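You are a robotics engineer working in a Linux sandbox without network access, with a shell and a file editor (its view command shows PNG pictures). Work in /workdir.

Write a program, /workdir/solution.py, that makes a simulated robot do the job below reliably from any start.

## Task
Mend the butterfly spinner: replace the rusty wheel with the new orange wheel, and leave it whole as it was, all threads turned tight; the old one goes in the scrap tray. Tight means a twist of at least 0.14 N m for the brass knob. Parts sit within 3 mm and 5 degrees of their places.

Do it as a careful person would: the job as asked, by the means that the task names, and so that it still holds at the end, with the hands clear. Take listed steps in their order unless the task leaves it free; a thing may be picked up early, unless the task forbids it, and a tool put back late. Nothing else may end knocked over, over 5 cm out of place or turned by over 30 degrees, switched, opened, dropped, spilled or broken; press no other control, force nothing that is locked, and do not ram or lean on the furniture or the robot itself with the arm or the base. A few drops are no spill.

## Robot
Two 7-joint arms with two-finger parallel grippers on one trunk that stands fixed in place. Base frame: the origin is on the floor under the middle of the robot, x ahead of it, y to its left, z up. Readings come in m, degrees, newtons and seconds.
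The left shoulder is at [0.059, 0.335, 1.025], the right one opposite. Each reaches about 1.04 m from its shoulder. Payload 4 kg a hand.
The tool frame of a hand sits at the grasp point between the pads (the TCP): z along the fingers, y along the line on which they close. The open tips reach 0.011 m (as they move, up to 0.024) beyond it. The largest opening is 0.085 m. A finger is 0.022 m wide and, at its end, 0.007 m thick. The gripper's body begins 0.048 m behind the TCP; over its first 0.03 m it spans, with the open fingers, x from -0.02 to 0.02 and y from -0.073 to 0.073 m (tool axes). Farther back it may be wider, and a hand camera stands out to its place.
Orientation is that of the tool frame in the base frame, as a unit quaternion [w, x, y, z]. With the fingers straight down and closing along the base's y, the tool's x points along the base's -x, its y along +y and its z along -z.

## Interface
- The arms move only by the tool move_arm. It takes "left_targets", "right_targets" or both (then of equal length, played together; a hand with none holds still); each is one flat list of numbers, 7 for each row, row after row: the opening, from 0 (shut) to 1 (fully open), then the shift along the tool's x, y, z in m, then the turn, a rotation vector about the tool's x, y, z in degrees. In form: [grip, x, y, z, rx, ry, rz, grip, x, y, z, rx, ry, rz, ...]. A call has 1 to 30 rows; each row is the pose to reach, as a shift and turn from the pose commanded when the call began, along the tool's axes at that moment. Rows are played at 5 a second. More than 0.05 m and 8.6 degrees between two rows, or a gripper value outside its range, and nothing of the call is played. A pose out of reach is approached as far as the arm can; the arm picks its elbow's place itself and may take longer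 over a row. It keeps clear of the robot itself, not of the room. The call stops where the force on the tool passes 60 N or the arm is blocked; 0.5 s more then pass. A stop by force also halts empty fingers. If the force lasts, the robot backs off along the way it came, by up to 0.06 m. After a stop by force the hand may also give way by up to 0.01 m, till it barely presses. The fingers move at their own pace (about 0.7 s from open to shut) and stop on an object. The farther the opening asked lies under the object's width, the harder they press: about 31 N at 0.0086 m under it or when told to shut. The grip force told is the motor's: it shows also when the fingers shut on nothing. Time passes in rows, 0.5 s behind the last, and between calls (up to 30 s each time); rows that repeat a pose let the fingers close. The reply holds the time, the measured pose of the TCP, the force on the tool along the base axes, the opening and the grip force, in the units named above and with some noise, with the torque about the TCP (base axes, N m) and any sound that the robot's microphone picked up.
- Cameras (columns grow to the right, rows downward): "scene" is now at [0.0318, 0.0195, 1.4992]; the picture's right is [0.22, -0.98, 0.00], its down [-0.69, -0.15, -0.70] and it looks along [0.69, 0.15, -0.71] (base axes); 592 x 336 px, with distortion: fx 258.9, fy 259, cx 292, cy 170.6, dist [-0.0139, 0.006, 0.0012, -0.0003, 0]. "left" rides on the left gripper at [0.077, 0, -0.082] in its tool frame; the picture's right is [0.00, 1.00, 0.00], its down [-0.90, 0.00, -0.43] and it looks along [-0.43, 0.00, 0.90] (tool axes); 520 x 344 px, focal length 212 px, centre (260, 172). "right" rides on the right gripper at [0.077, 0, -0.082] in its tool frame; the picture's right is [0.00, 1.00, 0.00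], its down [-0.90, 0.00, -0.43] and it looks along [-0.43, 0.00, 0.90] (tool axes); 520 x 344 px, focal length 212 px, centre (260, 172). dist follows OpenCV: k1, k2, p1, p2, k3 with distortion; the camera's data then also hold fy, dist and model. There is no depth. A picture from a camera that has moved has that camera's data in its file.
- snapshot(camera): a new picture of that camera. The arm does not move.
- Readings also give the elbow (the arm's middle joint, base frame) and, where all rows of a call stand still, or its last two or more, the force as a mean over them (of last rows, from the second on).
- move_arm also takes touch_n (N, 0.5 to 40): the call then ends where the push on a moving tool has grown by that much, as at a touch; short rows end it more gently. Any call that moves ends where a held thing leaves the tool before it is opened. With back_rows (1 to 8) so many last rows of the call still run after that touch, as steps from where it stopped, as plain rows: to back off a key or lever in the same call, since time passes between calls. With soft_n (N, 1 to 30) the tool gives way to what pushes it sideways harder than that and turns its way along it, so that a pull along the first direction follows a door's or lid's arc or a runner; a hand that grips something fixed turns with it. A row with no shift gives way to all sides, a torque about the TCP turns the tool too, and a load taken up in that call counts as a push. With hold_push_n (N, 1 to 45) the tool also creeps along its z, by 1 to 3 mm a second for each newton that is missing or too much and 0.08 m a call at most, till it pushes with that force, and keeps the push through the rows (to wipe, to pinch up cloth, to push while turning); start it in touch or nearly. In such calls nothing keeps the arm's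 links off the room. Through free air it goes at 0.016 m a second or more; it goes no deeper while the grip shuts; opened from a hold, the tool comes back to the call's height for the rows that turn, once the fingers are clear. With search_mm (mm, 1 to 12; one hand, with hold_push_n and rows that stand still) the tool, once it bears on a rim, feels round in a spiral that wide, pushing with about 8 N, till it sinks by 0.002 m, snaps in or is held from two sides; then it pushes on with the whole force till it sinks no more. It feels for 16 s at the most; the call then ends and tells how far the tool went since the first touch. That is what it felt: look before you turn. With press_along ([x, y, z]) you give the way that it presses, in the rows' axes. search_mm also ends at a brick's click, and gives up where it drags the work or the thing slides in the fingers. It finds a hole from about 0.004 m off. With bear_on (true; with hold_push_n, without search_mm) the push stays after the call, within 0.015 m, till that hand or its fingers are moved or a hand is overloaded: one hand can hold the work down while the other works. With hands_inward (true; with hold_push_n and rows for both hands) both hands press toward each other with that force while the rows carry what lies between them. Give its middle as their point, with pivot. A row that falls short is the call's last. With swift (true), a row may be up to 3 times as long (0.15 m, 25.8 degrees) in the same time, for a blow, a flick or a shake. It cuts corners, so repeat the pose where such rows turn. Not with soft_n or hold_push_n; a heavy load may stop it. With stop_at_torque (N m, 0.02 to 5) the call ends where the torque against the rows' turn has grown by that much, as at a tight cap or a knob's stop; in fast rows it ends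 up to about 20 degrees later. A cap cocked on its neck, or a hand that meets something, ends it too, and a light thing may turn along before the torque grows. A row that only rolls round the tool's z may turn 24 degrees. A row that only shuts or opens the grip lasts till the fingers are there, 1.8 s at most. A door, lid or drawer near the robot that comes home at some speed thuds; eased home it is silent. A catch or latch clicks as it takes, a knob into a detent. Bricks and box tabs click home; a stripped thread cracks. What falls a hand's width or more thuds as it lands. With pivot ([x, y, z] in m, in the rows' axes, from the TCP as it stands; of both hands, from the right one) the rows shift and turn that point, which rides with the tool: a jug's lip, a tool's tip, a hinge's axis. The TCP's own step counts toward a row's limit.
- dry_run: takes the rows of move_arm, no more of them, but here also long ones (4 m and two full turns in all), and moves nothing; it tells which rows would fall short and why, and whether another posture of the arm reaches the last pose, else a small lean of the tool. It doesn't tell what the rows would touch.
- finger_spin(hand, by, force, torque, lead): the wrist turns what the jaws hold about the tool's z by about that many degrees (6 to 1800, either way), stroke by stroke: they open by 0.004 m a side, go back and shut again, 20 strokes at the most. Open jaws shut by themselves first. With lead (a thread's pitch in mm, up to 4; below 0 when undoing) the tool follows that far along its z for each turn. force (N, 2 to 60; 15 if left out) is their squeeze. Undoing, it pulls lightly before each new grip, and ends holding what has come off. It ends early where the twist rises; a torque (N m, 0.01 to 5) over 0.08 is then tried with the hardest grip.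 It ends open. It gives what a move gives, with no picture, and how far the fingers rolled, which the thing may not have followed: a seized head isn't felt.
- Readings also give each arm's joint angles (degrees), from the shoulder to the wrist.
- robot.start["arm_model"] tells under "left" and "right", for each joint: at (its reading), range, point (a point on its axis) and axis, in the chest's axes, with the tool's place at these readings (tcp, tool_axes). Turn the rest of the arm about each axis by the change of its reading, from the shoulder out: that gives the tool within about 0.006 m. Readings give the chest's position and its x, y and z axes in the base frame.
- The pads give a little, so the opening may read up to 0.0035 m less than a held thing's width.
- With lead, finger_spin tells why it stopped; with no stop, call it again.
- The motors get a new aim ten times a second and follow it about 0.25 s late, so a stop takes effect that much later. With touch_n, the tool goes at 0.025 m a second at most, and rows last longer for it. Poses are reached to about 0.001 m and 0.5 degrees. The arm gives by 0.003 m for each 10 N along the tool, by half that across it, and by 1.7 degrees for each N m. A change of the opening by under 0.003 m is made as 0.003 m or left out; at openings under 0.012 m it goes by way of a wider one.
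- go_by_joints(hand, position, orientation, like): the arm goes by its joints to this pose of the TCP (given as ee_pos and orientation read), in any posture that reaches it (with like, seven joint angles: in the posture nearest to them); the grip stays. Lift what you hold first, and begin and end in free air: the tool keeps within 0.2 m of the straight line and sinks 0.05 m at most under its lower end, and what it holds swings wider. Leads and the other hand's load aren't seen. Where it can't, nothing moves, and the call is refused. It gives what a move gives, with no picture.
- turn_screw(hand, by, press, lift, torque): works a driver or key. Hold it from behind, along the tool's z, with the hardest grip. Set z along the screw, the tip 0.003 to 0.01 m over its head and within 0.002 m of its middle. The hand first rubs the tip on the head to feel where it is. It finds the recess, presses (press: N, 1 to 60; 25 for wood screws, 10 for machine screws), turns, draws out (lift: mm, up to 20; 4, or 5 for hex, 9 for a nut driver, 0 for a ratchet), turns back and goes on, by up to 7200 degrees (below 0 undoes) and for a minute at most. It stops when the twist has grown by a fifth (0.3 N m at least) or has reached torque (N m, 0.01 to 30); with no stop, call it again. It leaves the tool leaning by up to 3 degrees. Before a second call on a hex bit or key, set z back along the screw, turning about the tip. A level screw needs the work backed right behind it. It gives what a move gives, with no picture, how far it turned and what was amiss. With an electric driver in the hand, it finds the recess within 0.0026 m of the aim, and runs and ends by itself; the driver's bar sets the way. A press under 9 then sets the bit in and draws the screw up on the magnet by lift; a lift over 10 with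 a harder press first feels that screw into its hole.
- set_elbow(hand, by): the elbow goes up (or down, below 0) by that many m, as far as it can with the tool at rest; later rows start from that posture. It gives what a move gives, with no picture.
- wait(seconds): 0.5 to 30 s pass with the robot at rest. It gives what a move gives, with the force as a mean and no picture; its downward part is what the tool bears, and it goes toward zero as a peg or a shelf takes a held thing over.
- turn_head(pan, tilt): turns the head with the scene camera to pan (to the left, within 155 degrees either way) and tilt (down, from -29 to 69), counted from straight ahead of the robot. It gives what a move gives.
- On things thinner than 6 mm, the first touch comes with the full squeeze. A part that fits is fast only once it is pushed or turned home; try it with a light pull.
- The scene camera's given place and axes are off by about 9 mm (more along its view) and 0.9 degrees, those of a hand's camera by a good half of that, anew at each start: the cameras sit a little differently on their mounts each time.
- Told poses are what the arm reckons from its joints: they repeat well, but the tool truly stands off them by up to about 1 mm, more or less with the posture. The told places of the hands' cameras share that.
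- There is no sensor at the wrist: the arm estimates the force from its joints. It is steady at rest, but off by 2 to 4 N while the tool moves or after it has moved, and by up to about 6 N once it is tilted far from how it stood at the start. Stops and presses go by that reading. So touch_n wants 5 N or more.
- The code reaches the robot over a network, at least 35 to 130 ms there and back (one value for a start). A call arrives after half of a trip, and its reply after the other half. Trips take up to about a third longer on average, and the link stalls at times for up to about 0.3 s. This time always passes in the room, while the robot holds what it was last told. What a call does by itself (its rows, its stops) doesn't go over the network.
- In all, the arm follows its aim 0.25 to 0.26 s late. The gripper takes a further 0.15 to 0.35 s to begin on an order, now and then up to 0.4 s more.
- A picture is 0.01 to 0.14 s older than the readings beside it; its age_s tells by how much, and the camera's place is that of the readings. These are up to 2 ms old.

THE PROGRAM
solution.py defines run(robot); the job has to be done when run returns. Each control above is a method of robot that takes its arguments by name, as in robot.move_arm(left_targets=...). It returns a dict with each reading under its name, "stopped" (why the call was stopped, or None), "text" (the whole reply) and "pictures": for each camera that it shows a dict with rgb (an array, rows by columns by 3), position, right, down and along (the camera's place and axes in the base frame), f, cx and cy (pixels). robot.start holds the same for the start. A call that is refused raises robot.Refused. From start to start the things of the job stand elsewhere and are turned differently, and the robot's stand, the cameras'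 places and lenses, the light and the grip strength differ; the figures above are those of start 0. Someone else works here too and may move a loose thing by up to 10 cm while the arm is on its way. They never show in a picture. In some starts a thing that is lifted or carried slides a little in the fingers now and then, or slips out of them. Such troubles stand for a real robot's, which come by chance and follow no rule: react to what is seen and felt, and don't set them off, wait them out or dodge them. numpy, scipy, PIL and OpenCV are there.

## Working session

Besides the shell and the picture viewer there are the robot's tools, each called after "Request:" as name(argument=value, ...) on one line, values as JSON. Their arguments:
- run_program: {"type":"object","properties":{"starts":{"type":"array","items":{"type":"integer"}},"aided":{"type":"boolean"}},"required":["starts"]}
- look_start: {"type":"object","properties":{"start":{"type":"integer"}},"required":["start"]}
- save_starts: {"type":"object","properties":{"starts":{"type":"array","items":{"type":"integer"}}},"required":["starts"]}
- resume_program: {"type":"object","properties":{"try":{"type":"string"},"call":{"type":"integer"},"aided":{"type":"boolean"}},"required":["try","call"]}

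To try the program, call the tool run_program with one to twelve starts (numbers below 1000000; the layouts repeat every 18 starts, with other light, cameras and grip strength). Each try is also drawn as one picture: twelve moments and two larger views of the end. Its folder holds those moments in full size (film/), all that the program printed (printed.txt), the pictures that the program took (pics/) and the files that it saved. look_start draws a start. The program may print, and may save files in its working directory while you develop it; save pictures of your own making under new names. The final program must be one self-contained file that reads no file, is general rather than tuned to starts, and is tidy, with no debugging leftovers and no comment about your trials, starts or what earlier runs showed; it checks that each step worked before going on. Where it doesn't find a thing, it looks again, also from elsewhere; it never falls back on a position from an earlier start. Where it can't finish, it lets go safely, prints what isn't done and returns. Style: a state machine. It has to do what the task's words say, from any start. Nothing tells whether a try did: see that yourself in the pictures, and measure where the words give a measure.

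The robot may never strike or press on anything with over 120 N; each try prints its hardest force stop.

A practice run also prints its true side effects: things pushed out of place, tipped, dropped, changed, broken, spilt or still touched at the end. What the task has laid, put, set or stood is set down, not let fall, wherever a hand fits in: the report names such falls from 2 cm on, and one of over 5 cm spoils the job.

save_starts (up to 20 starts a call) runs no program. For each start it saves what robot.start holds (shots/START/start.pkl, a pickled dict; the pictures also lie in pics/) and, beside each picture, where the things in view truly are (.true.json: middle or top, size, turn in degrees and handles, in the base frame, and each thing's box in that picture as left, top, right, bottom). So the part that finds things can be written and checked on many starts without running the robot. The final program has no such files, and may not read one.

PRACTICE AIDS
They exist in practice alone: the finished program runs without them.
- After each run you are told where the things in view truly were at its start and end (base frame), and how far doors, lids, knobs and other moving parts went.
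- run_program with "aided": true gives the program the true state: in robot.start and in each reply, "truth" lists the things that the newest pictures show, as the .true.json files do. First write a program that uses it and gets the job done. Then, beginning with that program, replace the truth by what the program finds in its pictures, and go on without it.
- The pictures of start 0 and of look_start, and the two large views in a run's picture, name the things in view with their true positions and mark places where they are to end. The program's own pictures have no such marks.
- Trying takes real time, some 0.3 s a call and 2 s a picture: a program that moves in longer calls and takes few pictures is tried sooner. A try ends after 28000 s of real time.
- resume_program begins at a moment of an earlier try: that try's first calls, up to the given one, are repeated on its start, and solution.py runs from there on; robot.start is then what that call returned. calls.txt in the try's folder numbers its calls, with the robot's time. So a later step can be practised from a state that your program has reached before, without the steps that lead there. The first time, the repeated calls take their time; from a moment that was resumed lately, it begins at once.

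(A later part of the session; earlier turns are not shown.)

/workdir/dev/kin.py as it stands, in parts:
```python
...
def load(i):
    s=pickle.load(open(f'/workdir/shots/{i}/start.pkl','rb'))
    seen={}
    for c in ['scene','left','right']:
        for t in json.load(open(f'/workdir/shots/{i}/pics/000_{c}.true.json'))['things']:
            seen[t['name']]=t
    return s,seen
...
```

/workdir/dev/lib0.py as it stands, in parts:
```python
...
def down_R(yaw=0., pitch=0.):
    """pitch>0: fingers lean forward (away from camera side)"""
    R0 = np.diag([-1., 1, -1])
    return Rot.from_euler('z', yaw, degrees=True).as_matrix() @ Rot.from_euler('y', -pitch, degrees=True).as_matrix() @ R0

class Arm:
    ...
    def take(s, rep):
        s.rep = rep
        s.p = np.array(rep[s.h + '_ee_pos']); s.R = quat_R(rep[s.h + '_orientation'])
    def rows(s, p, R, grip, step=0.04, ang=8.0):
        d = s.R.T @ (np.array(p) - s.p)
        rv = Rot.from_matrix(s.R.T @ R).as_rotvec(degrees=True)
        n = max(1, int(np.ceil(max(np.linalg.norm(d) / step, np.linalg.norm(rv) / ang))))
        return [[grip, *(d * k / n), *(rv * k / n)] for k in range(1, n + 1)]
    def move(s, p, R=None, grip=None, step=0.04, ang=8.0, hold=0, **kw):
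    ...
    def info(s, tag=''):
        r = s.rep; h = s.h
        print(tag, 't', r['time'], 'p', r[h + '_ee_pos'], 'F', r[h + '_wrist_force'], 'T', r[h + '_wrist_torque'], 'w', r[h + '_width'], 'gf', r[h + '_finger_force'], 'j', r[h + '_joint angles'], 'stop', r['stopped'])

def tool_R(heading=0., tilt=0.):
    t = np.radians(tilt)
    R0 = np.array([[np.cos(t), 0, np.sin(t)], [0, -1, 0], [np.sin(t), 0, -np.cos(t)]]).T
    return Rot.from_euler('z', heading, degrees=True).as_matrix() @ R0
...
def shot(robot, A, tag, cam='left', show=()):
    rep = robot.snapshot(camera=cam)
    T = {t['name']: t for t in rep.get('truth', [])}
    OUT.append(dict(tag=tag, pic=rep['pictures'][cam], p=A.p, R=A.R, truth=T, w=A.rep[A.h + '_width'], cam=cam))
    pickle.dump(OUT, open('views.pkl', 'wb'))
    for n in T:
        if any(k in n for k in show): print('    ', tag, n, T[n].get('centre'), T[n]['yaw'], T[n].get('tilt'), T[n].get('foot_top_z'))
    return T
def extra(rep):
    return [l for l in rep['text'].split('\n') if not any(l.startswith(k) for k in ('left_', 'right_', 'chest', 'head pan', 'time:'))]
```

Request:
run_program(starts=[0], aided=true)

```text
start 0: the program ran to its end; ended at 221 s after 32 calls; force stops 0; side effects: none; picture: runs/004_start0/film.png
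truly, at the start (base frame, m): cast iron spinner foot middle [0.715, 0.194, 0.812], turned -73.0 degrees; new orange wheel middle [0.693, 0.443, 0.756], turned 109.0 degrees; green bead middle [0.715, 0.194, 0.826], turned -73.0 degrees; blue wheel middle [0.729, 0.19, 0.85], turned -13.0 degrees; red bead middle [0.715, 0.194, 0.867], turned -73.0 degrees; brass knob middle [0.715, 0.194, 0.892], turned -73.0 degrees; rusty wheel middle [0.718, 0.178, 0.807], turned -73.0 degrees; spinner scrap top [0.748, -0.08, 0.744], turned -90.0 degrees
truly, at the end (base frame, m): cast iron spinner foot middle [0.715, 0.194, 0.812], turned -73.0 degrees; new orange wheel middle [0.693, 0.443, 0.756], turned 109.0 degrees; green bead middle [0.715, 0.194, 0.826], turned -73.0 degrees; blue wheel middle [0.729, 0.19, 0.85], turned -13.0 degrees; red bead middle [0.715, 0.194, 0.867], turned -73.0 degrees; brass knob middle [0.715, 0.194, 0.896], turned -87.0 degrees; rusty wheel middle [0.718, 0.178, 0.807], turned -73.0 degrees; scrap tray middle [0.748, -0.08, 0.752], turned -90.0 degrees; leaflet middle [0.981, 0.303, 0.873], turned -96.0 degrees
ext', 'time', 'chest position', 'chest axes', 'head pan, tilt', 'fingers rolled', 'strokes', 'truth', 'pictures']
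     rspin4 cast iron spinner foot [0.715, 0.194, 0.812] -73.0 0 [0.74, 0.884]
     rspin4 new orange wheel [0.693, 0.443, 0.756] 109.0 0 [0.74, 0.773]
     rspin4 blue wheel [0.729, 0.19, 0.85] -13.0 0 [0.836, 0.864]
     rspin4 brass knob [0.715, 0.194, 0.894] 94.0 0 [0.877, 0.911]
     rspin4 rusty wheel [0.718, 0.178, 0.807] -73.0 0 [0.792, 0.822]
spin t 171.3 p [0.7146, 0.1935, 0.9035] F [-1.6, 2.3, -2.2] T [-0.35, -0.19, -0.33] w 0.0416 gf 0.1 j [11.5, 58.3, -2.9, 37.8, 3.9, 84.2, -1.8] stop None
['fingers rolled: -180.0', 'strokes: 3'] ['stopped', 'text', 'time', 'chest position', 'chest axes', 'head pan, tilt', 'fingers rolled', 'strokes', 'truth', 'pictures']
     rspin5 cast iron spinner foot [0.715, 0.194, 0.812] -73.0 0 [0.74, 0.884]
     rspin5 new orange wheel [0.693, 0.443, 0.756] 109.0 0 [0.74, 0.773]
     rspin5 blue wheel [0.729, 0.19, 0.85] -13.0 0 [0.836, 0.864]
     rspin5 brass knob [0.715, 0.194, 0.895] -87.0 0 [0.878, 0.912]
     rspin5 rusty wheel [0.718, 0.178, 0.807] -73.0 0 [0.792, 0.822]
spin t 195.9 p [0.7148, 0.1933, 0.9041] F [-1.7, 1.7, -0.8] T [-0.16, -0.04, -0.26] w 0.0416 gf 0.2 j [11.8, 58.5, -2.1, 37.3, 3.3, 84.7, -1.6] stop None
['fingers rolled: -180.0', 'strokes: 3'] ['stopped', 'text', 'time', 'chest position', 'chest axes', 'head pan, tilt', 'fingers rolled', 'strokes', 'truth', 'pictures']
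     rspin6 cast iron spinner foot [0.715, 0.194, 0.812] -73.0 0 [0.74, 0.884]
     rspin6 new orange wheel [0.693, 0.443, 0.756] 109.0 0 [0.74, 0.773]
     rspin6 blue wheel [0.729, 0.19, 0.85] -13.0 0 [0.836, 0.864]
     rspin6 brass knob [0.715, 0.194, 0.895] 93.0 0 [0.878, 0.912]
     rspin6 rusty wheel [0.718, 0.178, 0.807] -73.0 0 [0.792, 0.822]
spin t 220.4 p [0.7153, 0.1929, 0.9045] F [-1.3, 0.7, -2.0] T [0.06, -0.04, -0.42] w 0.0416 gf 0.0 j [12.3, 58.9, -1.3, 36.4, 3.2, 85.4, -1.3] stop None
['fingers rolled: -180.0', 'strokes: 3'] ['stopped', 'text', 'time', 'chest position', 'chest axes', 'head pan, tilt', 'fingers rolled', 'strokes', 'truth', 'pictures']
     rspin7 cast iron spinner foot [0.715, 0.194, 0.812] -73.0 0 [0.74, 0.884]
     rspin7 new orange wheel [0.693, 0.443, 0.756] 109.0 0 [0.74, 0.773]
     rspin7 blue wheel [0.729, 0.19, 0.85] -13.0 0 [0.836, 0.864]
     rspin7 brass knob [0.715, 0.194, 0.896] -87.0 0 [0.879, 0.913]
     rspin7 rusty wheel [0.718, 0.178, 0.807] -73.0 0 [0.792, 0.822]
```

```bash
cd /workdir; grep -v -E "rspin. (cast|new|blue|rusty)" runs/004_start0/printed.txt | cut -c1-260; cat > dev/show.py <<'EOF'
import sys,pickle,cv2,numpy as np
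# usage: show.py run out scale crop(x0,y0,x1,y1|all) cols tags...
run,out,sc,crop,cols=sys.argv[1:6]; sc=float(sc); cols=int(cols)
v=pickle.load(open(f'/workdir/runs/{run}/views.pkl','rb'))
tags=sys.argv[6:] or [d['tag'] for d in v]
ims=[]
for t in tags:
    for d in v:
        if d['tag']==t:
            im=d['pic']['rgb'][:,:,::-1]
            if crop!='all':
                x0,y0,x1,y1=map(int,crop.split(',')); im=im[y0:y1,x0:x1]
            if d['pic']['down'][0]>0 and d['pic']['down'][2]>0: im=im[::-1,::-1]
            im=cv2.resize(np.ascontiguousarray(im),None,fx=sc,fy=sc,interpolation=cv2.INTER_CUBIC)
            cv2.putText(im,t,(5,20),0,0.6,(0,0,255),2); ims.append(im)
while len(ims)%cols: ims.append(ims[0]*0)
cv2.imwrite(f'/workdir/tmp/{out}.png',np.vstack([np.hstack(ims[k:k+cols]) for k in range(0,len(ims),cols)]))
EOF
python3 dev/show.py 004_start0 a 1.4 all 2 high tilt vert grip rside rgrip
```

```text
gbj t 9.2 p [0.6651, 0.194, 0.9997] F [-1.0, 1.8, -1.2] T [-0.26, -0.24, -0.3] w 0.0852 gf 0.0 j [0.8, 40.0, -24.8, 61.4, 17.6, 71.8, -11.1] stop None
[]
r t 11.6 p [0.575, 0.0544, 0.9999] F [-0.2, -1.3, -2.3] T [0.18, -0.11, 0.28] w 0.0852 gf 0.1 j [10.2, 28.5, -31.8, 101.3, 33.9, 10.7, 161.3] stop None
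r t 13.1 p [0.6255, 0.1036, 0.9016] F [-1.8, -3.2, -0.8] T [-0.05, -0.06, 0.04] w 0.0852 gf 0.1 j [40.4, 44.0, 11.4, 106.5, 27.7, -34.2, 155.8] stop None
tilt t 14.9 p [0.7148, 0.1944, 0.9414] F [-0.7, -1.9, -2.0] T [-0.15, -0.28, -0.07] w 0.0852 gf 0.1 j [-2.9, 35.0, -22.0, 96.1, 49.9, 15.3, -43.1] stop None
vert t 17.0 p [0.7149, 0.1937, 0.9391] F [-1.9, 2.4, -1.4] T [-0.21, -0.3, -0.34] w 0.0428 gf 0.2 j [6.3, 58.6, -21.0, 32.9, 17.6, 90.0, -5.3] stop None
down t 18.6 p [0.7149, 0.1945, 0.9003] F [-0.7, 1.0, -0.7] T [-0.14, -0.02, -0.19] w 0.0428 gf 0.0 j [5.9, 59.4, -20.5, 38.5, 17.9, 84.0, -6.4] stop None
grip t 20.5 p [0.7148, 0.194, 0.8998] F [-0.6, 0.6, -0.8] T [-0.21, 0.1, -0.18] w 0.0279 gf 30.5 j [5.9, 59.4, -20.5, 38.6, 17.8, 83.9, -6.4] stop None
["left joints allow a turn about the tool's z of: [190.0, -180.0]"]
     grip cast iron spinner foot [0.715, 0.194, 0.812] -73.0 0 [0.74, 0.884]
     grip brass knob [0.715, 0.194, 0.892] -73.0 0 [0.875, 0.909]
spin t 46.6 p [0.7153, 0.1934, 0.9003] F [-1.9, 0.5, -1.2] T [0.03, -0.15, -0.19] w 0.0424 gf 0.2 j [7.6, 59.3, -15.2, 37.8, 13.5, 84.2, -4.8] stop None
['fingers rolled: -180.0', 'strokes: 3'] ['stopped', 'text', 'time', 'chest position', 'chest axes', 'head pan, tilt', 'fingers rolled', 'strokes', 'truth', 'pictures']
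     rspin0 brass knob [0.715, 0.194, 0.892] 93.0 0 [0.875, 0.909]
spin t 72.0 p [0.715, 0.1934, 0.9004] F [-1.2, 0.8, -1.9] T [-0.15, -0.03, -0.4] w 0.0416 gf 0.2 j [8.8, 59.0, -11.3, 37.8, 10.3, 84.1, -3.6] stop None
['fingers rolled: -180.0', 'strokes: 3'] ['stopped', 'text', 'time', 'chest position', 'chest axes', 'head pan, tilt', 'fingers rolled', 'strokes', 'truth', 'pictures']
     rspin1 brass knob [0.715, 0.194, 0.893] -87.0 0 [0.876, 0.91]
spin t 96.9 p [0.7149, 0.1933, 0.9013] F [-1.3, 1.4, -1.1] T [-0.21, 0.09, -0.29] w 0.0416 gf 0.0 j [9.8, 58.8, -8.2, 37.6, 8.0, 84.3, -2.7] stop None
['fingers rolled: -180.0', 'strokes: 3'] ['stopped', 'text', 'time', 'chest position', 'chest axes', 'head pan, tilt', 'fingers rolled', 'strokes', 'truth', 'pictures']
     rspin2 brass knob [0.715, 0.194, 0.893] 93.0 0 [0.876, 0.91]
spin t 121.7 p [0.7146, 0.1934, 0.9016] F [-0.2, 0.9, -1.4] T [0.03, 0.17, -0.18] w 0.0416 gf 0.1 j [10.5, 58.5, -5.8, 37.9, 6.1, 84.1, -2.3] stop None
['fingers rolled: -180.0', 'strokes: 3'] ['stopped', 'text', 'time', 'chest position', 'chest axes', 'head pan, tilt', 'fingers rolled', 'strokes', 'truth', 'pictures']
     rspin3 brass knob [0.715, 0.194, 0.894] -87.0 0 [0.877, 0.911]
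spin t 146.5 p [0.7149, 0.1934, 0.9021] F [-1.4, 2.6, -1.2] T [-0.36, 0.07, -0.32] w 0.0416 gf 0.0 j [11.1, 58.5, -4.0, 37.8, 4.6, 84.1, -2.3] stop None
['fingers rolled: -180.0', 'strokes: 3'] ['stopped', 'text', 'time', 'chest position', 'chest axes', 'head pan, tilt', 'fingers rolled', 'strokes', 'truth', 'pictures']
     rspin4 brass knob [0.715, 0.194, 0.894] 94.0 0 [0.877, 0.911]
spin t 171.3 p [0.7146, 0.1935, 0.9035] F [-1.6, 2.3, -2.2] T [-0.35, -0.19, -0.33] w 0.0416 gf 0.1 j [11.5, 58.3, -2.9, 37.8, 3.9, 84.2, -1.8] stop None
['fingers rolled: -180.0', 'strokes: 3'] ['stopped', 'text', 'time', 'chest position', 'chest axes', 'head pan, tilt', 'fingers rolled', 'strokes', 'truth', 'pictures']
     rspin5 brass knob [0.715, 0.194, 0.895] -87.0 0 [0.878, 0.912]
spin t 195.9 p [0.7148, 0.1933, 0.9041] F [-1.7, 1.7, -0.8] T [-0.16, -0.04, -0.26] w 0.0416 gf 0.2 j [11.8, 58.5, -2.1, 37.3, 3.3, 84.7, -1.6] stop None
['fingers rolled: -180.0', 'strokes: 3'] ['stopped', 'text', 'time', 'chest position', 'chest axes', 'head pan, tilt', 'fingers rolled', 'strokes', 'truth', 'pictures']
     rspin6 brass knob [0.715, 0.194, 0.895] 93.0 0 [0.878, 0.912]
spin t 220.4 p [0.7153, 0.1929, 0.9045] F [-1.3, 0.7, -2.0] T [0.06, -0.04, -0.42] w 0.0416 gf 0.0 j [12.3, 58.9, -1.3, 36.4, 3.2, 85.4, -1.3] stop None
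['fingers rolled: -180.0', 'strokes: 3'] ['stopped', 'text', 'time', 'chest position', 'chest axes', 'head pan, tilt', 'fingers rolled', 'strokes', 'truth', 'pictures']
     rspin7 brass knob [0.715, 0.194, 0.896] -87.0 0 [0.879, 0.913]
```

View /workdir/tmp/a.png

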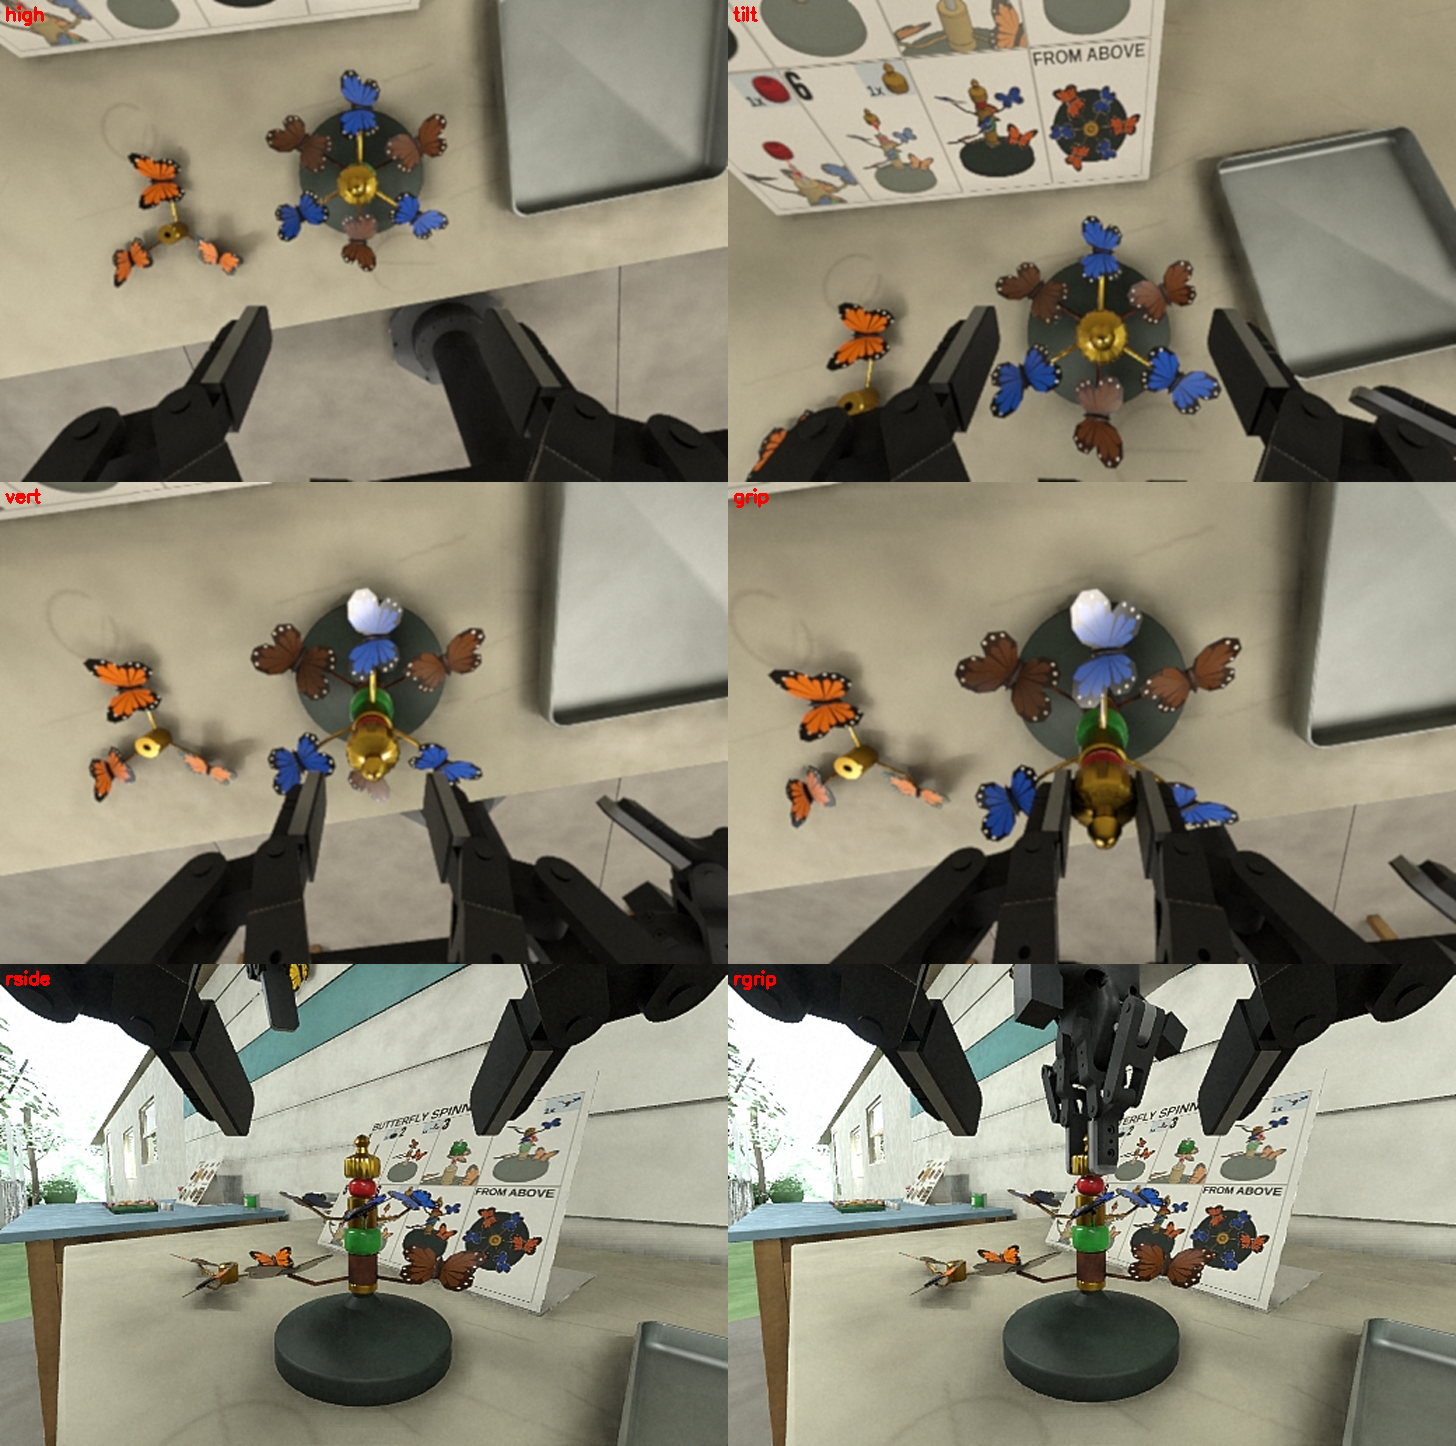

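```bash
cd /workdir; cat >> dev/lib0.py <<'EOF'
def rel(A, rows, **kw):
    rep = A.r.move_arm(**{A.h + '_targets': [float(x) for r in rows for x in r]}, **kw); A.take(rep); A.grip = rows[-1][0]
    return rep
def tip_len(w):
    return 0.024 - 0.013 * (w / 0.085) ** 2
def grasp_tcp(xy, zlow, R, w, off=0.0):
    """TCP so that the pad's lowest corner lies at zlow, off metres short of the axis (toward the wrist)."""
    corner = np.array([-0.011, 0, tip_len(w)])
    h = R[:, 0].copy(); h[2] = 0; h /= np.linalg.norm(h)
    return np.array([xy[0], xy[1], zlow]) - off * h - R @ corner
EOF
cat dev/lib0.py > solution.py; cat >> solution.py <<'EOF'

def run(robot):
    T = {t['name']: t for t in robot.start['truth']}
    c = np.array([0.715, 0.194, 0])
    L = Arm(robot, 'left'); Rr = Arm(robot, 'right'); L.grip = 0.5
    hd = np.degrees(np.arctan2(c[1] - 0.335, c[0] - 0.059))
    Rr.move([c[0] - 0.11, c[1] - 0.11, 0.88], down_R(45, 60)); Rr.info('r')
    z = 0.9045
    for k in range(12):
        L.move([c[0], c[1], z], tool_R(hd - 90, 0), grip=0.45, hold=1); L.info('back')
        rel(L, [[0, 0, 0, 0, 0, 0, 0]] * 2); L.info('shut')
        rel(L, [[0, 0, 0, -0.0005 * i / 8, 0, 0, -180 * i / 8] for i in range(1, 9)] + [[0, 0, 0, -0.0005, 0, 0, -180]] * 3); L.info('turned'); print(extra(L.rep))
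        z += 0.0005
        f0 = L.rep['left_wrist_force'][2]
        rel(L, [[0, 0, 0, -0.003, 0, 0, 0]] * 4); L.info('pull'); print(extra(L.rep))
        T = shot(robot, Rr, f'pull{k}', 'right', show=('knob', 'foot'))
        if T['brass knob']['centre'][2] - T['cast iron spinner foot']['centre'][2] > z - 0.9 + 0.08 + 0.0012: break
        rel(L, [[0, 0, 0, 0.003, 0, 0, 0]] * 2)
        rel(L, [[0.45, 0, 0, 0, 0, 0, 0]])
    L.move([c[0], c[1], 0.93], step=0.01); L.info('lift'); shot(robot, Rr, 'lift', 'right', show=('knob', 'foot')); shot(robot, L, 'knobheld')
    L.move([c[0], c[1], 0.95], tool_R(hd, 0)); shot(robot, L, 'knobheld2')
EOF
```

```text
(no output)
```

Request:
resume_program(try="runs/004_start0", call=32, aided=true)

```text
start 0: the program ran to its end; ended at 310 s after 90 calls; force stops 0; side effects: none; picture: runs/005_start0/film.png
truly, at the start (base frame, m): cast iron spinner foot middle [0.715, 0.194, 0.812], turned -73.0 degrees; new orange wheel middle [0.693, 0.443, 0.756], turned 109.0 degrees; green bead middle [0.715, 0.194, 0.826], turned -73.0 degrees; blue wheel middle [0.729, 0.19, 0.85], turned -13.0 degrees; red bead middle [0.715, 0.194, 0.867], turned -73.0 degrees; brass knob middle [0.715, 0.194, 0.892], turned -73.0 degrees; rusty wheel middle [0.718, 0.178, 0.807], turned -73.0 degrees; spinner scrap top [0.748, -0.08, 0.744], turned -90.0 degrees
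truly, at the end (base frame, m): cast iron spinner foot middle [0.715, 0.194, 0.812], turned -73.0 degrees; new orange wheel middle [0.693, 0.443, 0.756], turned 109.0 degrees; green bead middle [0.715, 0.194, 0.826], turned -73.0 degrees; blue wheel middle [0.729, 0.19, 0.85], turned -13.0 degrees; red bead middle [0.715, 0.194, 0.867], turned -73.0 degrees; brass knob middle [0.715, 0.194, 0.896], turned 91.0 degrees; rusty wheel middle [0.718, 0.178, 0.807], turned -73.0 degrees; spinner scrap top [0.748, -0.08, 0.744], turned -90.0 degrees; scrap tray middle [0.748, -0.08, 0.752], turned -90.0 degrees; leaflet middle [0.981, 0.303, 0.873], turned -96.0 degrees
    pull9 brass knob [0.715, 0.194, 0.896] 91.0 0 [0.879, 0.913]
back t 296.4 p [0.7046, 0.1905, 0.9034] F [-1.6, 1.4, -1.9] T [-0.18, 0.01, -0.3] w 0.0387 gf 0.1 j [33.9, 75.5, 100.5, 46.2, -85.9, 106.3, -175.3] stop None
shut t 297.8 p [0.7047, 0.1913, 0.9034] F [-2.2, 2.6, -1.3] T [-0.07, -0.04, -0.34] w 0.0276 gf 30.7 j [33.8, 75.5, 100.5, 46.2, -85.9, 106.4, -175.3] stop None
turned t 298.5 p [0.7047, 0.1914, 0.9035] F [-2.0, 3.1, -1.5] T [-0.09, -0.01, -0.34] w 0.0276 gf 31.0 j [33.8, 75.5, 100.5, 46.3, -85.9, 106.4, -175.3] stop None
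['left hand out of reach, approached as far as the arm can: row 1 (row 1: joint 7 at its end (1 is at the shoulder); short by 0.0 m and 23.0 degrees)', "left joints allow a turn about the tool's z of: [350.0, 0.0]"]
pull t 299.8 p [0.7047, 0.1914, 0.9035] F [2.6, 2.3, -5.7] T [-0.12, -0.1, -0.32] w 0.0276 gf 30.2 j [33.8, 76.0, 102.0, 46.3, -87.4, 107.1, -175.2] stop None
["left joints allow a turn about the tool's z of: [350.0, 0.0]"]
     pull10 cast iron spinner foot [0.715, 0.194, 0.812] -73.0 0 [0.74, 0.884]
     pull10 brass knob [0.715, 0.194, 0.896] 91.0 0 [0.879, 0.913]
back t 302.5 p [0.7045, 0.1911, 0.9031] F [-1.7, 1.2, -1.6] T [-0.12, -0.05, -0.38] w 0.0387 gf 0.1 j [33.9, 75.4, 100.3, 46.3, -85.8, 106.3, -175.3] stop None
shut t 303.9 p [0.7046, 0.1914, 0.9034] F [-2.2, 2.6, -1.8] T [-0.03, -0.11, -0.3] w 0.0276 gf 30.2 j [33.8, 75.4, 100.4, 46.3, -85.8, 106.3, -175.3] stop None
turned t 304.6 p [0.7046, 0.1914, 0.9034] F [-2.2, 2.8, -1.8] T [-0.05, -0.11, -0.27] w 0.0276 gf 31.0 j [33.8, 75.4, 100.4, 46.3, -85.8, 106.3, -175.3] stop None
['left hand out of reach, approached as far as the arm can: row 1 (row 1: joint 7 at its end (1 is at the shoulder); short by 0.0 m and 23.0 degrees)', "left joints allow a turn about the tool's z of: [350.0, 0.0]"]
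pull t 306.0 p [0.7045, 0.1914, 0.9035] F [2.3, 2.2, -6.5] T [-0.07, -0.16, -0.26] w 0.0276 gf 30.4 j [33.8, 76.1, 102.3, 46.4, -87.6, 107.2, -175.3] stop None
["left joints allow a turn about the tool's z of: [350.0, 0.0]"]
     pull11 cast iron spinner foot [0.715, 0.194, 0.812] -73.0 0 [0.74, 0.884]
     pull11 brass knob [0.715, 0.194, 0.896] 91.0 0 [0.879, 0.913]
lift t 308.9 p [0.7047, 0.19, 0.907] F [-1.7, 1.4, -1.9] T [-0.21, -0.11, -0.3] w 0.0387 gf 0.1 j [33.8, 74.4, 98.5, 45.8, -84.0, 105.7, -175.2] stop None
     lift cast iron spinner foot [0.715, 0.194, 0.812] -73.0 0 [0.74, 0.884]
     lift brass knob [0.715, 0.194, 0.896] 91.0 0 [0.879, 0.913]
```

```bash
cd /workdir; ls runs; cat runs/$(ls runs | tail -1)/printed.txt | cut -c1-220
```

```text
002_start0
004_start0
005_start0
r t 221.5 p [0.6049, 0.0839, 0.8802] F [-0.3, -2.6, -2.1] T [0.07, -0.03, 0.26] w 0.0852 gf 0.1 j [43.6, 45.4, 16.7, 112.5, 26.5, -41.8, 155.6] stop None
back t 224.6 p [0.7153, 0.194, 0.9047] F [-1.4, 1.2, -2.4] T [-0.3, -0.06, -0.32] w 0.0387 gf 0.1 j [6.7, 59.2, -17.3, 37.6, 14.8, 84.6, 84.8] stop None
shut t 226.2 p [0.7148, 0.1941, 0.9048] F [-3.1, 1.5, -1.8] T [-0.28, -0.02, -0.37] w 0.0268 gf 30.4 j [6.7, 59.2, -17.3, 37.6, 14.8, 84.7, 84.8] stop None
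turned t 230.2 p [0.7148, 0.1935, 0.9051] F [-1.1, 2.4, -1.9] T [-0.33, 0.03, -0.29] w 0.0268 gf 30.7 j [24.8, 61.3, 47.4, 39.9, -40.4, 89.2, -74.7] stop None
["left joints allow a turn about the tool's z of: [270.0, -100.0]"]
pull t 231.6 p [0.7148, 0.1935, 0.9051] F [-0.8, 2.3, -9.1] T [-0.33, 0.0, -0.3] w 0.0268 gf 30.7 j [24.8, 61.3, 47.4, 39.8, -40.3, 89.3, -74.7] stop None
["left joints allow a turn about the tool's z of: [270.0, -100.0]"]
     pull0 cast iron spinner foot [0.715, 0.194, 0.812] -73.0 0 [0.74, 0.884]
     pull0 brass knob [0.715, 0.194, 0.896] 93.0 0 [0.879, 0.913]
back t 238.0 p [0.7151, 0.1939, 0.9046] F [-0.9, 1.5, -1.1] T [-0.19, -0.03, -0.21] w 0.0384 gf 0.1 j [30.4, 74.1, 95.9, 39.7, -83.8, 105.9, -175.4] stop None
shut t 239.3 p [0.7151, 0.1938, 0.9048] F [-0.5, 0.8, -0.8] T [-0.18, 0.03, -0.2] w 0.0279 gf 30.6 j [30.4, 74.1, 95.9, 39.7, -83.8, 105.9, -175.4] stop None
turned t 240.1 p [0.7151, 0.1938, 0.9048] F [2.7, 1.5, -0.9] T [-0.27, 0.11, -0.26] w 0.0279 gf 31.0 j [30.5, 74.0, 95.9, 40.0, -83.7, 105.8, -175.7] stop None
['left hand out of reach, approached as far as the arm can: row 1 (row 1: joint 7 at its end (1 is at the shoulder); short by 0.001 m and 22.0 degrees)', "left joints allow a turn about the tool's z of: [350.0, 0.0]"]
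pull t 241.4 p [0.7151, 0.1938, 0.9048] F [3.6, 1.4, -5.6] T [-0.24, 0.05, -0.28] w 0.0279 gf 30.7 j [30.5, 75.0, 99.0, 40.0, -86.7, 107.1, -175.7] stop None
["left joints allow a turn about the tool's z of: [350.0, 0.0]"]
     pull1 cast iron spinner foot [0.715, 0.194, 0.812] -73.0 0 [0.74, 0.884]
     pull1 brass knob [0.715, 0.194, 0.896] 94.0 0 [0.879, 0.913]
back t 244.3 p [0.7133, 0.1924, 0.9042] F [-0.4, 2.3, -1.1] T [-0.35, 0.14, -0.3] w 0.038 gf 0.0 j [31.0, 74.3, 96.6, 40.8, -84.1, 106.0, -175.4] stop None
shut t 245.7 p [0.7134, 0.1933, 0.9041] F [-0.9, 4.3, -1.2] T [-0.33, 0.13, -0.35] w 0.0279 gf 30.7 j [30.9, 74.3, 96.7, 40.7, -84.1, 106.0, -175.4] stop None
turned t 246.4 p [0.7134, 0.1933, 0.9041] F [1.7, 4.7, -1.4] T [-0.28, 0.13, -0.35] w 0.0279 gf 31.1 j [31.1, 74.3, 96.7, 40.9, -84.0, 105.9, -175.3] stop None
['left hand out of reach, approached as far as the arm can: row 1 (row 1: joint 7 at its end (1 is at the shoulder); short by 0.001 m and 22.0 degrees)', "left joints allow a turn about the tool's z of: [350.0, 0.0]"]
pull t 247.7 p [0.7133, 0.1932, 0.9041] F [3.2, 4.9, -5.6] T [-0.3, 0.09, -0.36] w 0.0279 gf 31.1 j [31.1, 75.1, 99.3, 41.0, -86.4, 107.0, -175.3] stop None
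["left joints allow a turn about the tool's z of: [350.0, 0.0]"]
     pull2 cast iron spinner foot [0.715, 0.194, 0.812] -73.0 0 [0.74, 0.884]
     pull2 brass knob [0.715, 0.194, 0.896] 94.0 0 [0.879, 0.913]
back t 250.6 p [0.7121, 0.1917, 0.9043] F [-0.8, 2.4, -1.5] T [-0.29, 0.1, -0.17] w 0.038 gf 0.1 j [31.4, 74.4, 97.1, 41.8, -84.6, 106.0, -175.2] stop None
shut t 252.0 p [0.7121, 0.1934, 0.9044] F [-2.3, 4.0, -1.8] T [-0.04, -0.13, -0.29] w 0.0279 gf 30.5 j [31.4, 74.4, 97.2, 41.8, -84.4, 106.0, -175.3] stop None
turned t 252.7 p [0.712, 0.1934, 0.9044] F [-0.6, 4.7, -1.1] T [-0.12, -0.1, -0.33] w 0.0279 gf 31.0 j [31.5, 74.4, 97.2, 41.9, -84.4, 106.0, -175.3] stop None
['left hand out of reach, approached as far as the arm can: row 1 (row 1: joint 7 at its end (1 is at the shoulder); short by 0.001 m and 22.0 degrees)', "left joints allow a turn about the tool's z of: [350.0, 0.0]"]
pull t 254.1 p [0.712, 0.1934, 0.9044] F [1.0, 4.9, -5.2] T [-0.17, -0.13, -0.31] w 0.0279 gf 30.9 j [31.5, 75.1, 99.5, 42.0, -86.5, 106.9, -175.2] stop None
["left joints allow a turn about the tool's z of: [350.0, 0.0]"]
     pull3 cast iron spinner foot [0.715, 0.194, 0.812] -73.0 0 [0.74, 0.884]
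     pull3 brass knob [0.715, 0.194, 0.896] 94.0 0 [0.879, 0.913]
back t 257.0 p [0.7101, 0.19, 0.903] F [-0.5, 1.8, -2.7] T [-0.19, 0.19, -0.25] w 0.038 gf 0.0 j [32.1, 74.3, 96.7, 42.6, -83.8, 105.6, -175.3] stop None
shut t 258.3 p [0.7104, 0.1929, 0.9038] F [-2.2, 3.9, -2.6] T [-0.03, 0.07, -0.31] w 0.0279 gf 30.5 j [32.0, 74.3, 96.9, 42.6, -83.6, 105.7, -175.4] stop None
turned t 259.1 p [0.7104, 0.1929, 0.9038] F [-0.4, 3.9, -3.5] T [-0.04, 0.05, -0.31] w 0.0279 gf 30.9 j [32.0, 74.3, 96.9, 42.7, -83.6, 105.6, -175.3] stop None
['left hand out of reach, approached as far as the arm can: row 1 (row 1: joint 7 at its end (1 is at the shoulder); short by 0.001 m and 22.0 degrees)', "left joints allow a turn about the tool's z of: [350.0, 0.0]"]
pull t 260.4 p [0.7104, 0.1929, 0.9038] F [0.4, 4.4, -6.2] T [-0.05, 0.03, -0.34] w 0.0279 gf 31.1 j [32.0, 75.2, 99.6, 42.8, -86.2, 106.8, -175.2] stop None
["left joints allow a turn about the tool's z of: [350.0, 0.0]"]
     pull4 cast iron spinner foot [0.715, 0.194, 0.812] -73.0 0 [0.74, 0.884]
     pull4 brass knob [0.715, 0.194, 0.896] 94.0 0 [0.879, 0.913]
back t 263.3 p [0.7088, 0.1884, 0.9029] F [-1.1, 2.4, -2.3] T [-0.33, 0.02, -0.18] w 0.038 gf 0.1 j [32.6, 74.4, 97.0, 43.4, -83.8, 105.5, -175.2] stop None
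shut t 264.7 p [0.7087, 0.1927, 0.9039] F [-1.9, 5.2, -1.1] T [-0.02, 0.15, -0.26] w 0.0279 gf 30.1 j [32.4, 74.4, 97.2, 43.4, -83.6, 105.6, -175.2] stop None
turned t 265.4 p [0.7087, 0.1926, 0.9039] F [0.7, 6.2, -1.3] T [0.15, 0.07, -0.35] w 0.0279 gf 30.6 j [32.6, 74.4, 97.2, 43.8, -83.5, 105.4, -175.4] stop None
['left hand out of reach, approached as far as the arm can: row 1 (row 1: joint 7 at its end (1 is at the shoulder); short by 0.001 m and 22.0 degrees)', "left joints allow a turn about the tool's z of: [350.0, 0.0]"]
pull t 266.8 p [0.7087, 0.1926, 0.9039] F [1.3, 6.7, -5.1] T [0.13, 0.07, -0.33] w 0.0279 gf 30.8 j [32.5, 75.3, 100.0, 43.8, -86.2, 106.7, -175.4] stop None
["left joints allow a turn about the tool's z of: [350.0, 0.0]"]
     pull5 cast iron spinner foot [0.715, 0.194, 0.812] -73.0 0 [0.74, 0.884]
     pull5 brass knob [0.715, 0.194, 0.896] 93.0 0 [0.879, 0.913]
back t 270.1 p [0.7087, 0.1927, 0.9039] F [-0.1, 0.6, -2.4] T [-0.04, 0.07, -0.35] w 0.038 gf 0.1 j [32.5, 75.2, 99.7, 43.8, -85.9, 106.6, -175.3] stop None
shut t 271.6 p [0.7087, 0.1926, 0.9039] F [0.1, 0.6, -2.5] T [-0.02, 0.06, -0.35] w 0.0279 gf 31.1 j [32.5, 75.2, 99.7, 43.8, -86.0, 106.6, -175.3] stop None
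turned t 272.5 p [0.7086, 0.1926, 0.9039] F [2.5, 1.6, -2.4] T [-0.05, 0.05, -0.37] w 0.0279 gf 30.8 j [32.7, 74.4, 97.2, 44.0, -83.4, 105.3, -175.3] stop None
['left hand out of reach, approached as far as the arm can: row 1 (row 1: joint 7 at its end (1 is at the shoulder); short by 0.002 m and 22.0 degrees)', "left joints allow a turn about the tool's z of: [350.0, 0.0]"]
pull t 273.9 p [0.7086, 0.1926, 0.9039] F [5.0, 1.9, -5.2] T [0.0, 0.0, -0.38] w 0.0279 gf 30.8 j [32.7, 75.3, 99.9, 44.0, -85.9, 106.5, -175.3] stop None
["left joints allow a turn about the tool's z of: [350.0, 0.0]"]
     pull6 cast iron spinner foot [0.715, 0.194, 0.812] -73.0 0 [0.74, 0.884]
     pull6 brass knob [0.715, 0.194, 0.896] 94.0 0 [0.879, 0.913]
back t 276.8 p [0.7069, 0.1905, 0.903] F [-0.6, 1.2, -3.2] T [-0.07, 0.09, -0.22] w 0.038 gf 0.1 j [33.3, 74.7, 98.1, 45.3, -84.3, 105.5, -174.7] stop None
shut t 278.1 p [0.7065, 0.1921, 0.9034] F [-2.3, 2.8, -2.5] T [0.04, 0.19, -0.29] w 0.0279 gf 31.0 j [33.2, 74.7, 98.2, 44.8, -84.0, 105.6, -175.2] stop None
turned t 278.9 p [0.7065, 0.192, 0.9034] F [-0.5, 4.1, -3.1] T [0.02, 0.19, -0.31] w 0.0279 gf 30.9 j [33.3, 74.7, 98.2, 44.9, -83.9, 105.6, -175.2] stop None
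['left hand out of reach, approached as far as the arm can: row 1 (row 1: joint 7 at its end (1 is at the shoulder); short by 0.001 m and 22.0 degrees)', "left joints allow a turn about the tool's z of: [350.0, 0.0]"]
pull t 280.2 p [0.7065, 0.192, 0.9034] F [-0.1, 4.1, -5.5] T [0.02, 0.16, -0.3] w 0.0279 gf 30.8 j [33.2, 75.5, 100.5, 44.9, -86.1, 106.7, -175.2] stop None
["left joints allow a turn about the tool's z of: [350.0, 0.0]"]
     pull7 cast iron spinner foot [0.715, 0.194, 0.812] -73.0 0 [0.74, 0.884]
     pull7 brass knob [0.715, 0.194, 0.896] 93.0 0 [0.879, 0.913]
back t 283.1 p [0.7059, 0.1895, 0.9032] F [-1.3, 2.6, -1.8] T [-0.36, -0.1, -0.23] w 0.038 gf 0.0 j [33.5, 74.9, 98.9, 45.3, -84.8, 105.8, -175.1] stop None
shut t 284.6 p [0.7061, 0.1918, 0.9035] F [-2.4, 4.4, -1.4] T [-0.08, -0.09, -0.28] w 0.0276 gf 30.4 j [33.4, 74.9, 99.0, 45.3, -84.6, 105.9, -175.2] stop None
turned t 285.4 p [0.7061, 0.1918, 0.9035] F [-1.3, 5.0, -0.9] T [-0.07, -0.1, -0.3] w 0.0276 gf 31.0 j [33.5, 74.9, 99.0, 45.4, -84.6, 105.8, -175.1] stop None
['left hand out of reach, approached as far as the arm can: row 1 (row 1: joint 7 at its end (1 is at the shoulder); short by 0.001 m and 22.0 degrees)', "left joints allow a turn about the tool's z of: [350.0, 0.0]"]
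pull t 286.7 p [0.706, 0.1918, 0.9035] F [2.5, 5.0, -4.5] T [-0.1, -0.15, -0.29] w 0.0276 gf 30.7 j [33.4, 75.6, 100.8, 45.5, -86.3, 106.7, -175.1] stop None
["left joints allow a turn about the tool's z of: [350.0, 0.0]"]
     pull8 cast iron spinner foot [0.715, 0.194, 0.812] -73.0 0 [0.74, 0.884]
     pull8 brass knob [0.715, 0.194, 0.896] 93.0 0 [0.879, 0.913]
back t 289.6 p [0.7048, 0.1869, 0.9026] F [-1.2, 2.5, -2.4] T [-0.45, -0.03, -0.38] w 0.038 gf 0.0 j [34.0, 75.0, 99.0, 45.7, -84.6, 105.7, -175.4] stop None
shut t 291.0 p [0.7044, 0.1913, 0.9034] F [-2.2, 5.2, -1.0] T [0.12, -0.05, -0.2] w 0.0276 gf 30.8 j [33.9, 75.0, 99.2, 45.9, -84.3, 105.8, -175.4] stop None
turned t 291.7 p [0.7043, 0.1913, 0.9034] F [-0.2, 6.6, -1.2] T [0.09, -0.07, -0.23] w 0.0276 gf 31.0 j [34.0, 75.0, 99.2, 46.0, -84.3, 105.7, -175.4] stop None
['left hand out of reach, approached as far as the arm can: row 1 (row 1: joint 7 at its end (1 is at the shoulder); short by 0.001 m and 22.0 degrees)', "left joints allow a turn about the tool's z of: [350.0, 0.0]"]
pull t 293.1 p [0.7044, 0.1913, 0.9034] F [0.5, 6.4, -4.8] T [0.09, -0.12, -0.21] w 0.0276 gf 31.1 j [33.9, 75.6, 101.0, 45.9, -86.0, 106.6, -175.4] stop None
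["left joints allow a turn about the tool's z of: [350.0, 0.0]"]
     pull9 cast iron spinner foot [0.715, 0.194, 0.812] -73.0 0 [0.74, 0.884]
     pull9 brass knob [0.715, 0.194, 0.896] 91.0 0 [0.879, 0.913]
back t 296.4 p [0.7046, 0.1905, 0.9034] F [-1.6, 1.4, -1.9] T [-0.18, 0.01, -0.3] w 0.0387 gf 0.1 j [33.9, 75.5, 100.5, 46.2, -85.9, 106.3, -175.3] stop None
shut t 297.8 p [0.7047, 0.1913, 0.9034] F [-2.2, 2.6, -1.3] T [-0.07, -0.04, -0.34] w 0.0276 gf 30.7 j [33.8, 75.5, 100.5, 46.2, -85.9, 106.4, -175.3] stop None
turned t 298.5 p [0.7047, 0.1914, 0.9035] F [-2.0, 3.1, -1.5] T [-0.09, -0.01, -0.34] w 0.0276 gf 31.0 j [33.8, 75.5, 100.5, 46.3, -85.9, 106.4, -175.3] stop None
['left hand out of reach, approached as far as the arm can: row 1 (row 1: joint 7 at its end (1 is at the shoulder); short by 0.0 m and 23.0 degrees)', "left joints allow a turn about the tool's z of: [350.0, 0.0]"]
pull t 299.8 p [0.7047, 0.1914, 0.9035] F [2.6, 2.3, -5.7] T [-0.12, -0.1, -0.32] w 0.0276 gf 30.2 j [33.8, 76.0, 102.0, 46.3, -87.4, 107.1, -175.2] stop None
["left joints allow a turn about the tool's z of: [350.0, 0.0]"]
     pull10 cast iron spinner foot [0.715, 0.194, 0.812] -73.0 0 [0.74, 0.884]
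     pull10 brass knob [0.715, 0.194, 0.896] 91.0 0 [0.879, 0.913]
back t 302.5 p [0.7045, 0.1911, 0.9031] F [-1.7, 1.2, -1.6] T [-0.12, -0.05, -0.38] w 0.0387 gf 0.1 j [33.9, 75.4, 100.3, 46.3, -85.8, 106.3, -175.3] stop None
shut t 303.9 p [0.7046, 0.1914, 0.9034] F [-2.2, 2.6, -1.8] T [-0.03, -0.11, -0.3] w 0.0276 gf 30.2 j [33.8, 75.4, 100.4, 46.3, -85.8, 106.3, -175.3] stop None
turned t 304.6 p [0.7046, 0.1914, 0.9034] F [-2.2, 2.8, -1.8] T [-0.05, -0.11, -0.27] w 0.0276 gf 31.0 j [33.8, 75.4, 100.4, 46.3, -85.8, 106.3, -175.3] stop None
['left hand out of reach, approached as far as the arm can: row 1 (row 1: joint 7 at its end (1 is at the shoulder); short by 0.0 m and 23.0 degrees)', "left joints allow a turn about the tool's z of: [350.0, 0.0]"]
pull t 306.0 p [0.7045, 0.1914, 0.9035] F [2.3, 2.2, -6.5] T [-0.07, -0.16, -0.26] w 0.0276 gf 30.4 j [33.8, 76.1, 102.3, 46.4, -87.6, 107.2, -175.3] stop None
["left joints allow a turn about the tool's z of: [350.0, 0.0]"]
     pull11 cast iron spinner foot [0.715, 0.194, 0.812] -73.0 0 [0.74, 0.884]
     pull11 brass knob [0.715, 0.194, 0.896] 91.0 0 [0.879, 0.913]
lift t 308.9 p [0.7047, 0.19, 0.907] F [-1.7, 1.4, -1.9] T [-0.21, -0.11, -0.3] w 0.0387 gf 0.1 j [33.8, 74.4, 98.5, 45.8, -84.0, 105.7, -175.2] stop None
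     lift cast iron spinner foot [0.715, 0.194, 0.812] -73.0 0 [0.74, 0.884]
     lift brass knob [0.715, 0.194, 0.896] 91.0 0 [0.879, 0.913]
```

```bash
cd /workdir; ls -l --time-style=full-iso runs/*/printed.txt runs/*/solution.py runs/*/film.png solution.py dev/* shots/5000/start.pkl shots/17/start.pkl tmp/* | awk '{print $6,$7,$9}'; sed -n 30,45p runs/005_start0/calls.txt
```

```text
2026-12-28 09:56:11.034189701 dev/kin.py
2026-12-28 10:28:19.150281877 dev/lib0.py
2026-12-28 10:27:52.297674716 dev/show.py
1970-01-01 00:00:00.000000000 runs/002_start0/film.png
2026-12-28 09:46:00.982160537 runs/002_start0/printed.txt
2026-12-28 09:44:46.328311207 runs/002_start0/solution.py
1970-01-01 00:00:00.000000000 runs/004_start0/film.png
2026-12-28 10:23:36.538268366 runs/004_start0/printed.txt
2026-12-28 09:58:12.111921356 runs/004_start0/solution.py
1970-01-01 00:00:00.000000000 runs/005_start0/film.png
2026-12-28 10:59:54.870372504 runs/005_start0/printed.txt
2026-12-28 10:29:31.904801602 runs/005_start0/solution.py
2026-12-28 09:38:22.714138629 shots/17/start.pkl
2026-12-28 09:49:21.166261577 shots/5000/start.pkl
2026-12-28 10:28:19.157659140 solution.py
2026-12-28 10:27:52.550280605 tmp/a.png
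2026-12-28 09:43:44.714154022 tmp/sc0.png
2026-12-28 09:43:44.766154025 tmp/sc1.png
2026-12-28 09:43:44.818154027 tmp/sc2.png
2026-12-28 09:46:26.722161767 tmp/v_above.png
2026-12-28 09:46:26.794161771 tmp/v_above2.png
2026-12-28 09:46:26.854161774 tmp/v_above3.png
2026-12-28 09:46:26.590161761 tmp/v_card.png
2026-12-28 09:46:26.658161764 tmp/v_card2.png
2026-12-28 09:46:26.918161777 tmp/v_side.png
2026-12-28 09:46:26.982161780 tmp/v_w.png
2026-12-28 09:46:27.042161783 tmp/v_w2.png
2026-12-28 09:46:27.102161785 tmp/v_w3.png
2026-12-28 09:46:27.162161788 tmp/v_w4.png
30 220.4 s finger_spin
31 220.5 s snapshot
32 220.6 s snapshot
33 221.5 s move_arm
34 224.6 s move_arm
35 226.2 s move_arm
36 230.2 s move_arm
37 231.6 s move_arm
38 231.6 s snapshot
39 232.6 s move_arm
40 233.8 s move_arm
41 238.0 s move_arm
42 239.3 s move_arm
43 240.1 s move_arm
44 241.4 s move_arm
45 241.4 s snapshot
```

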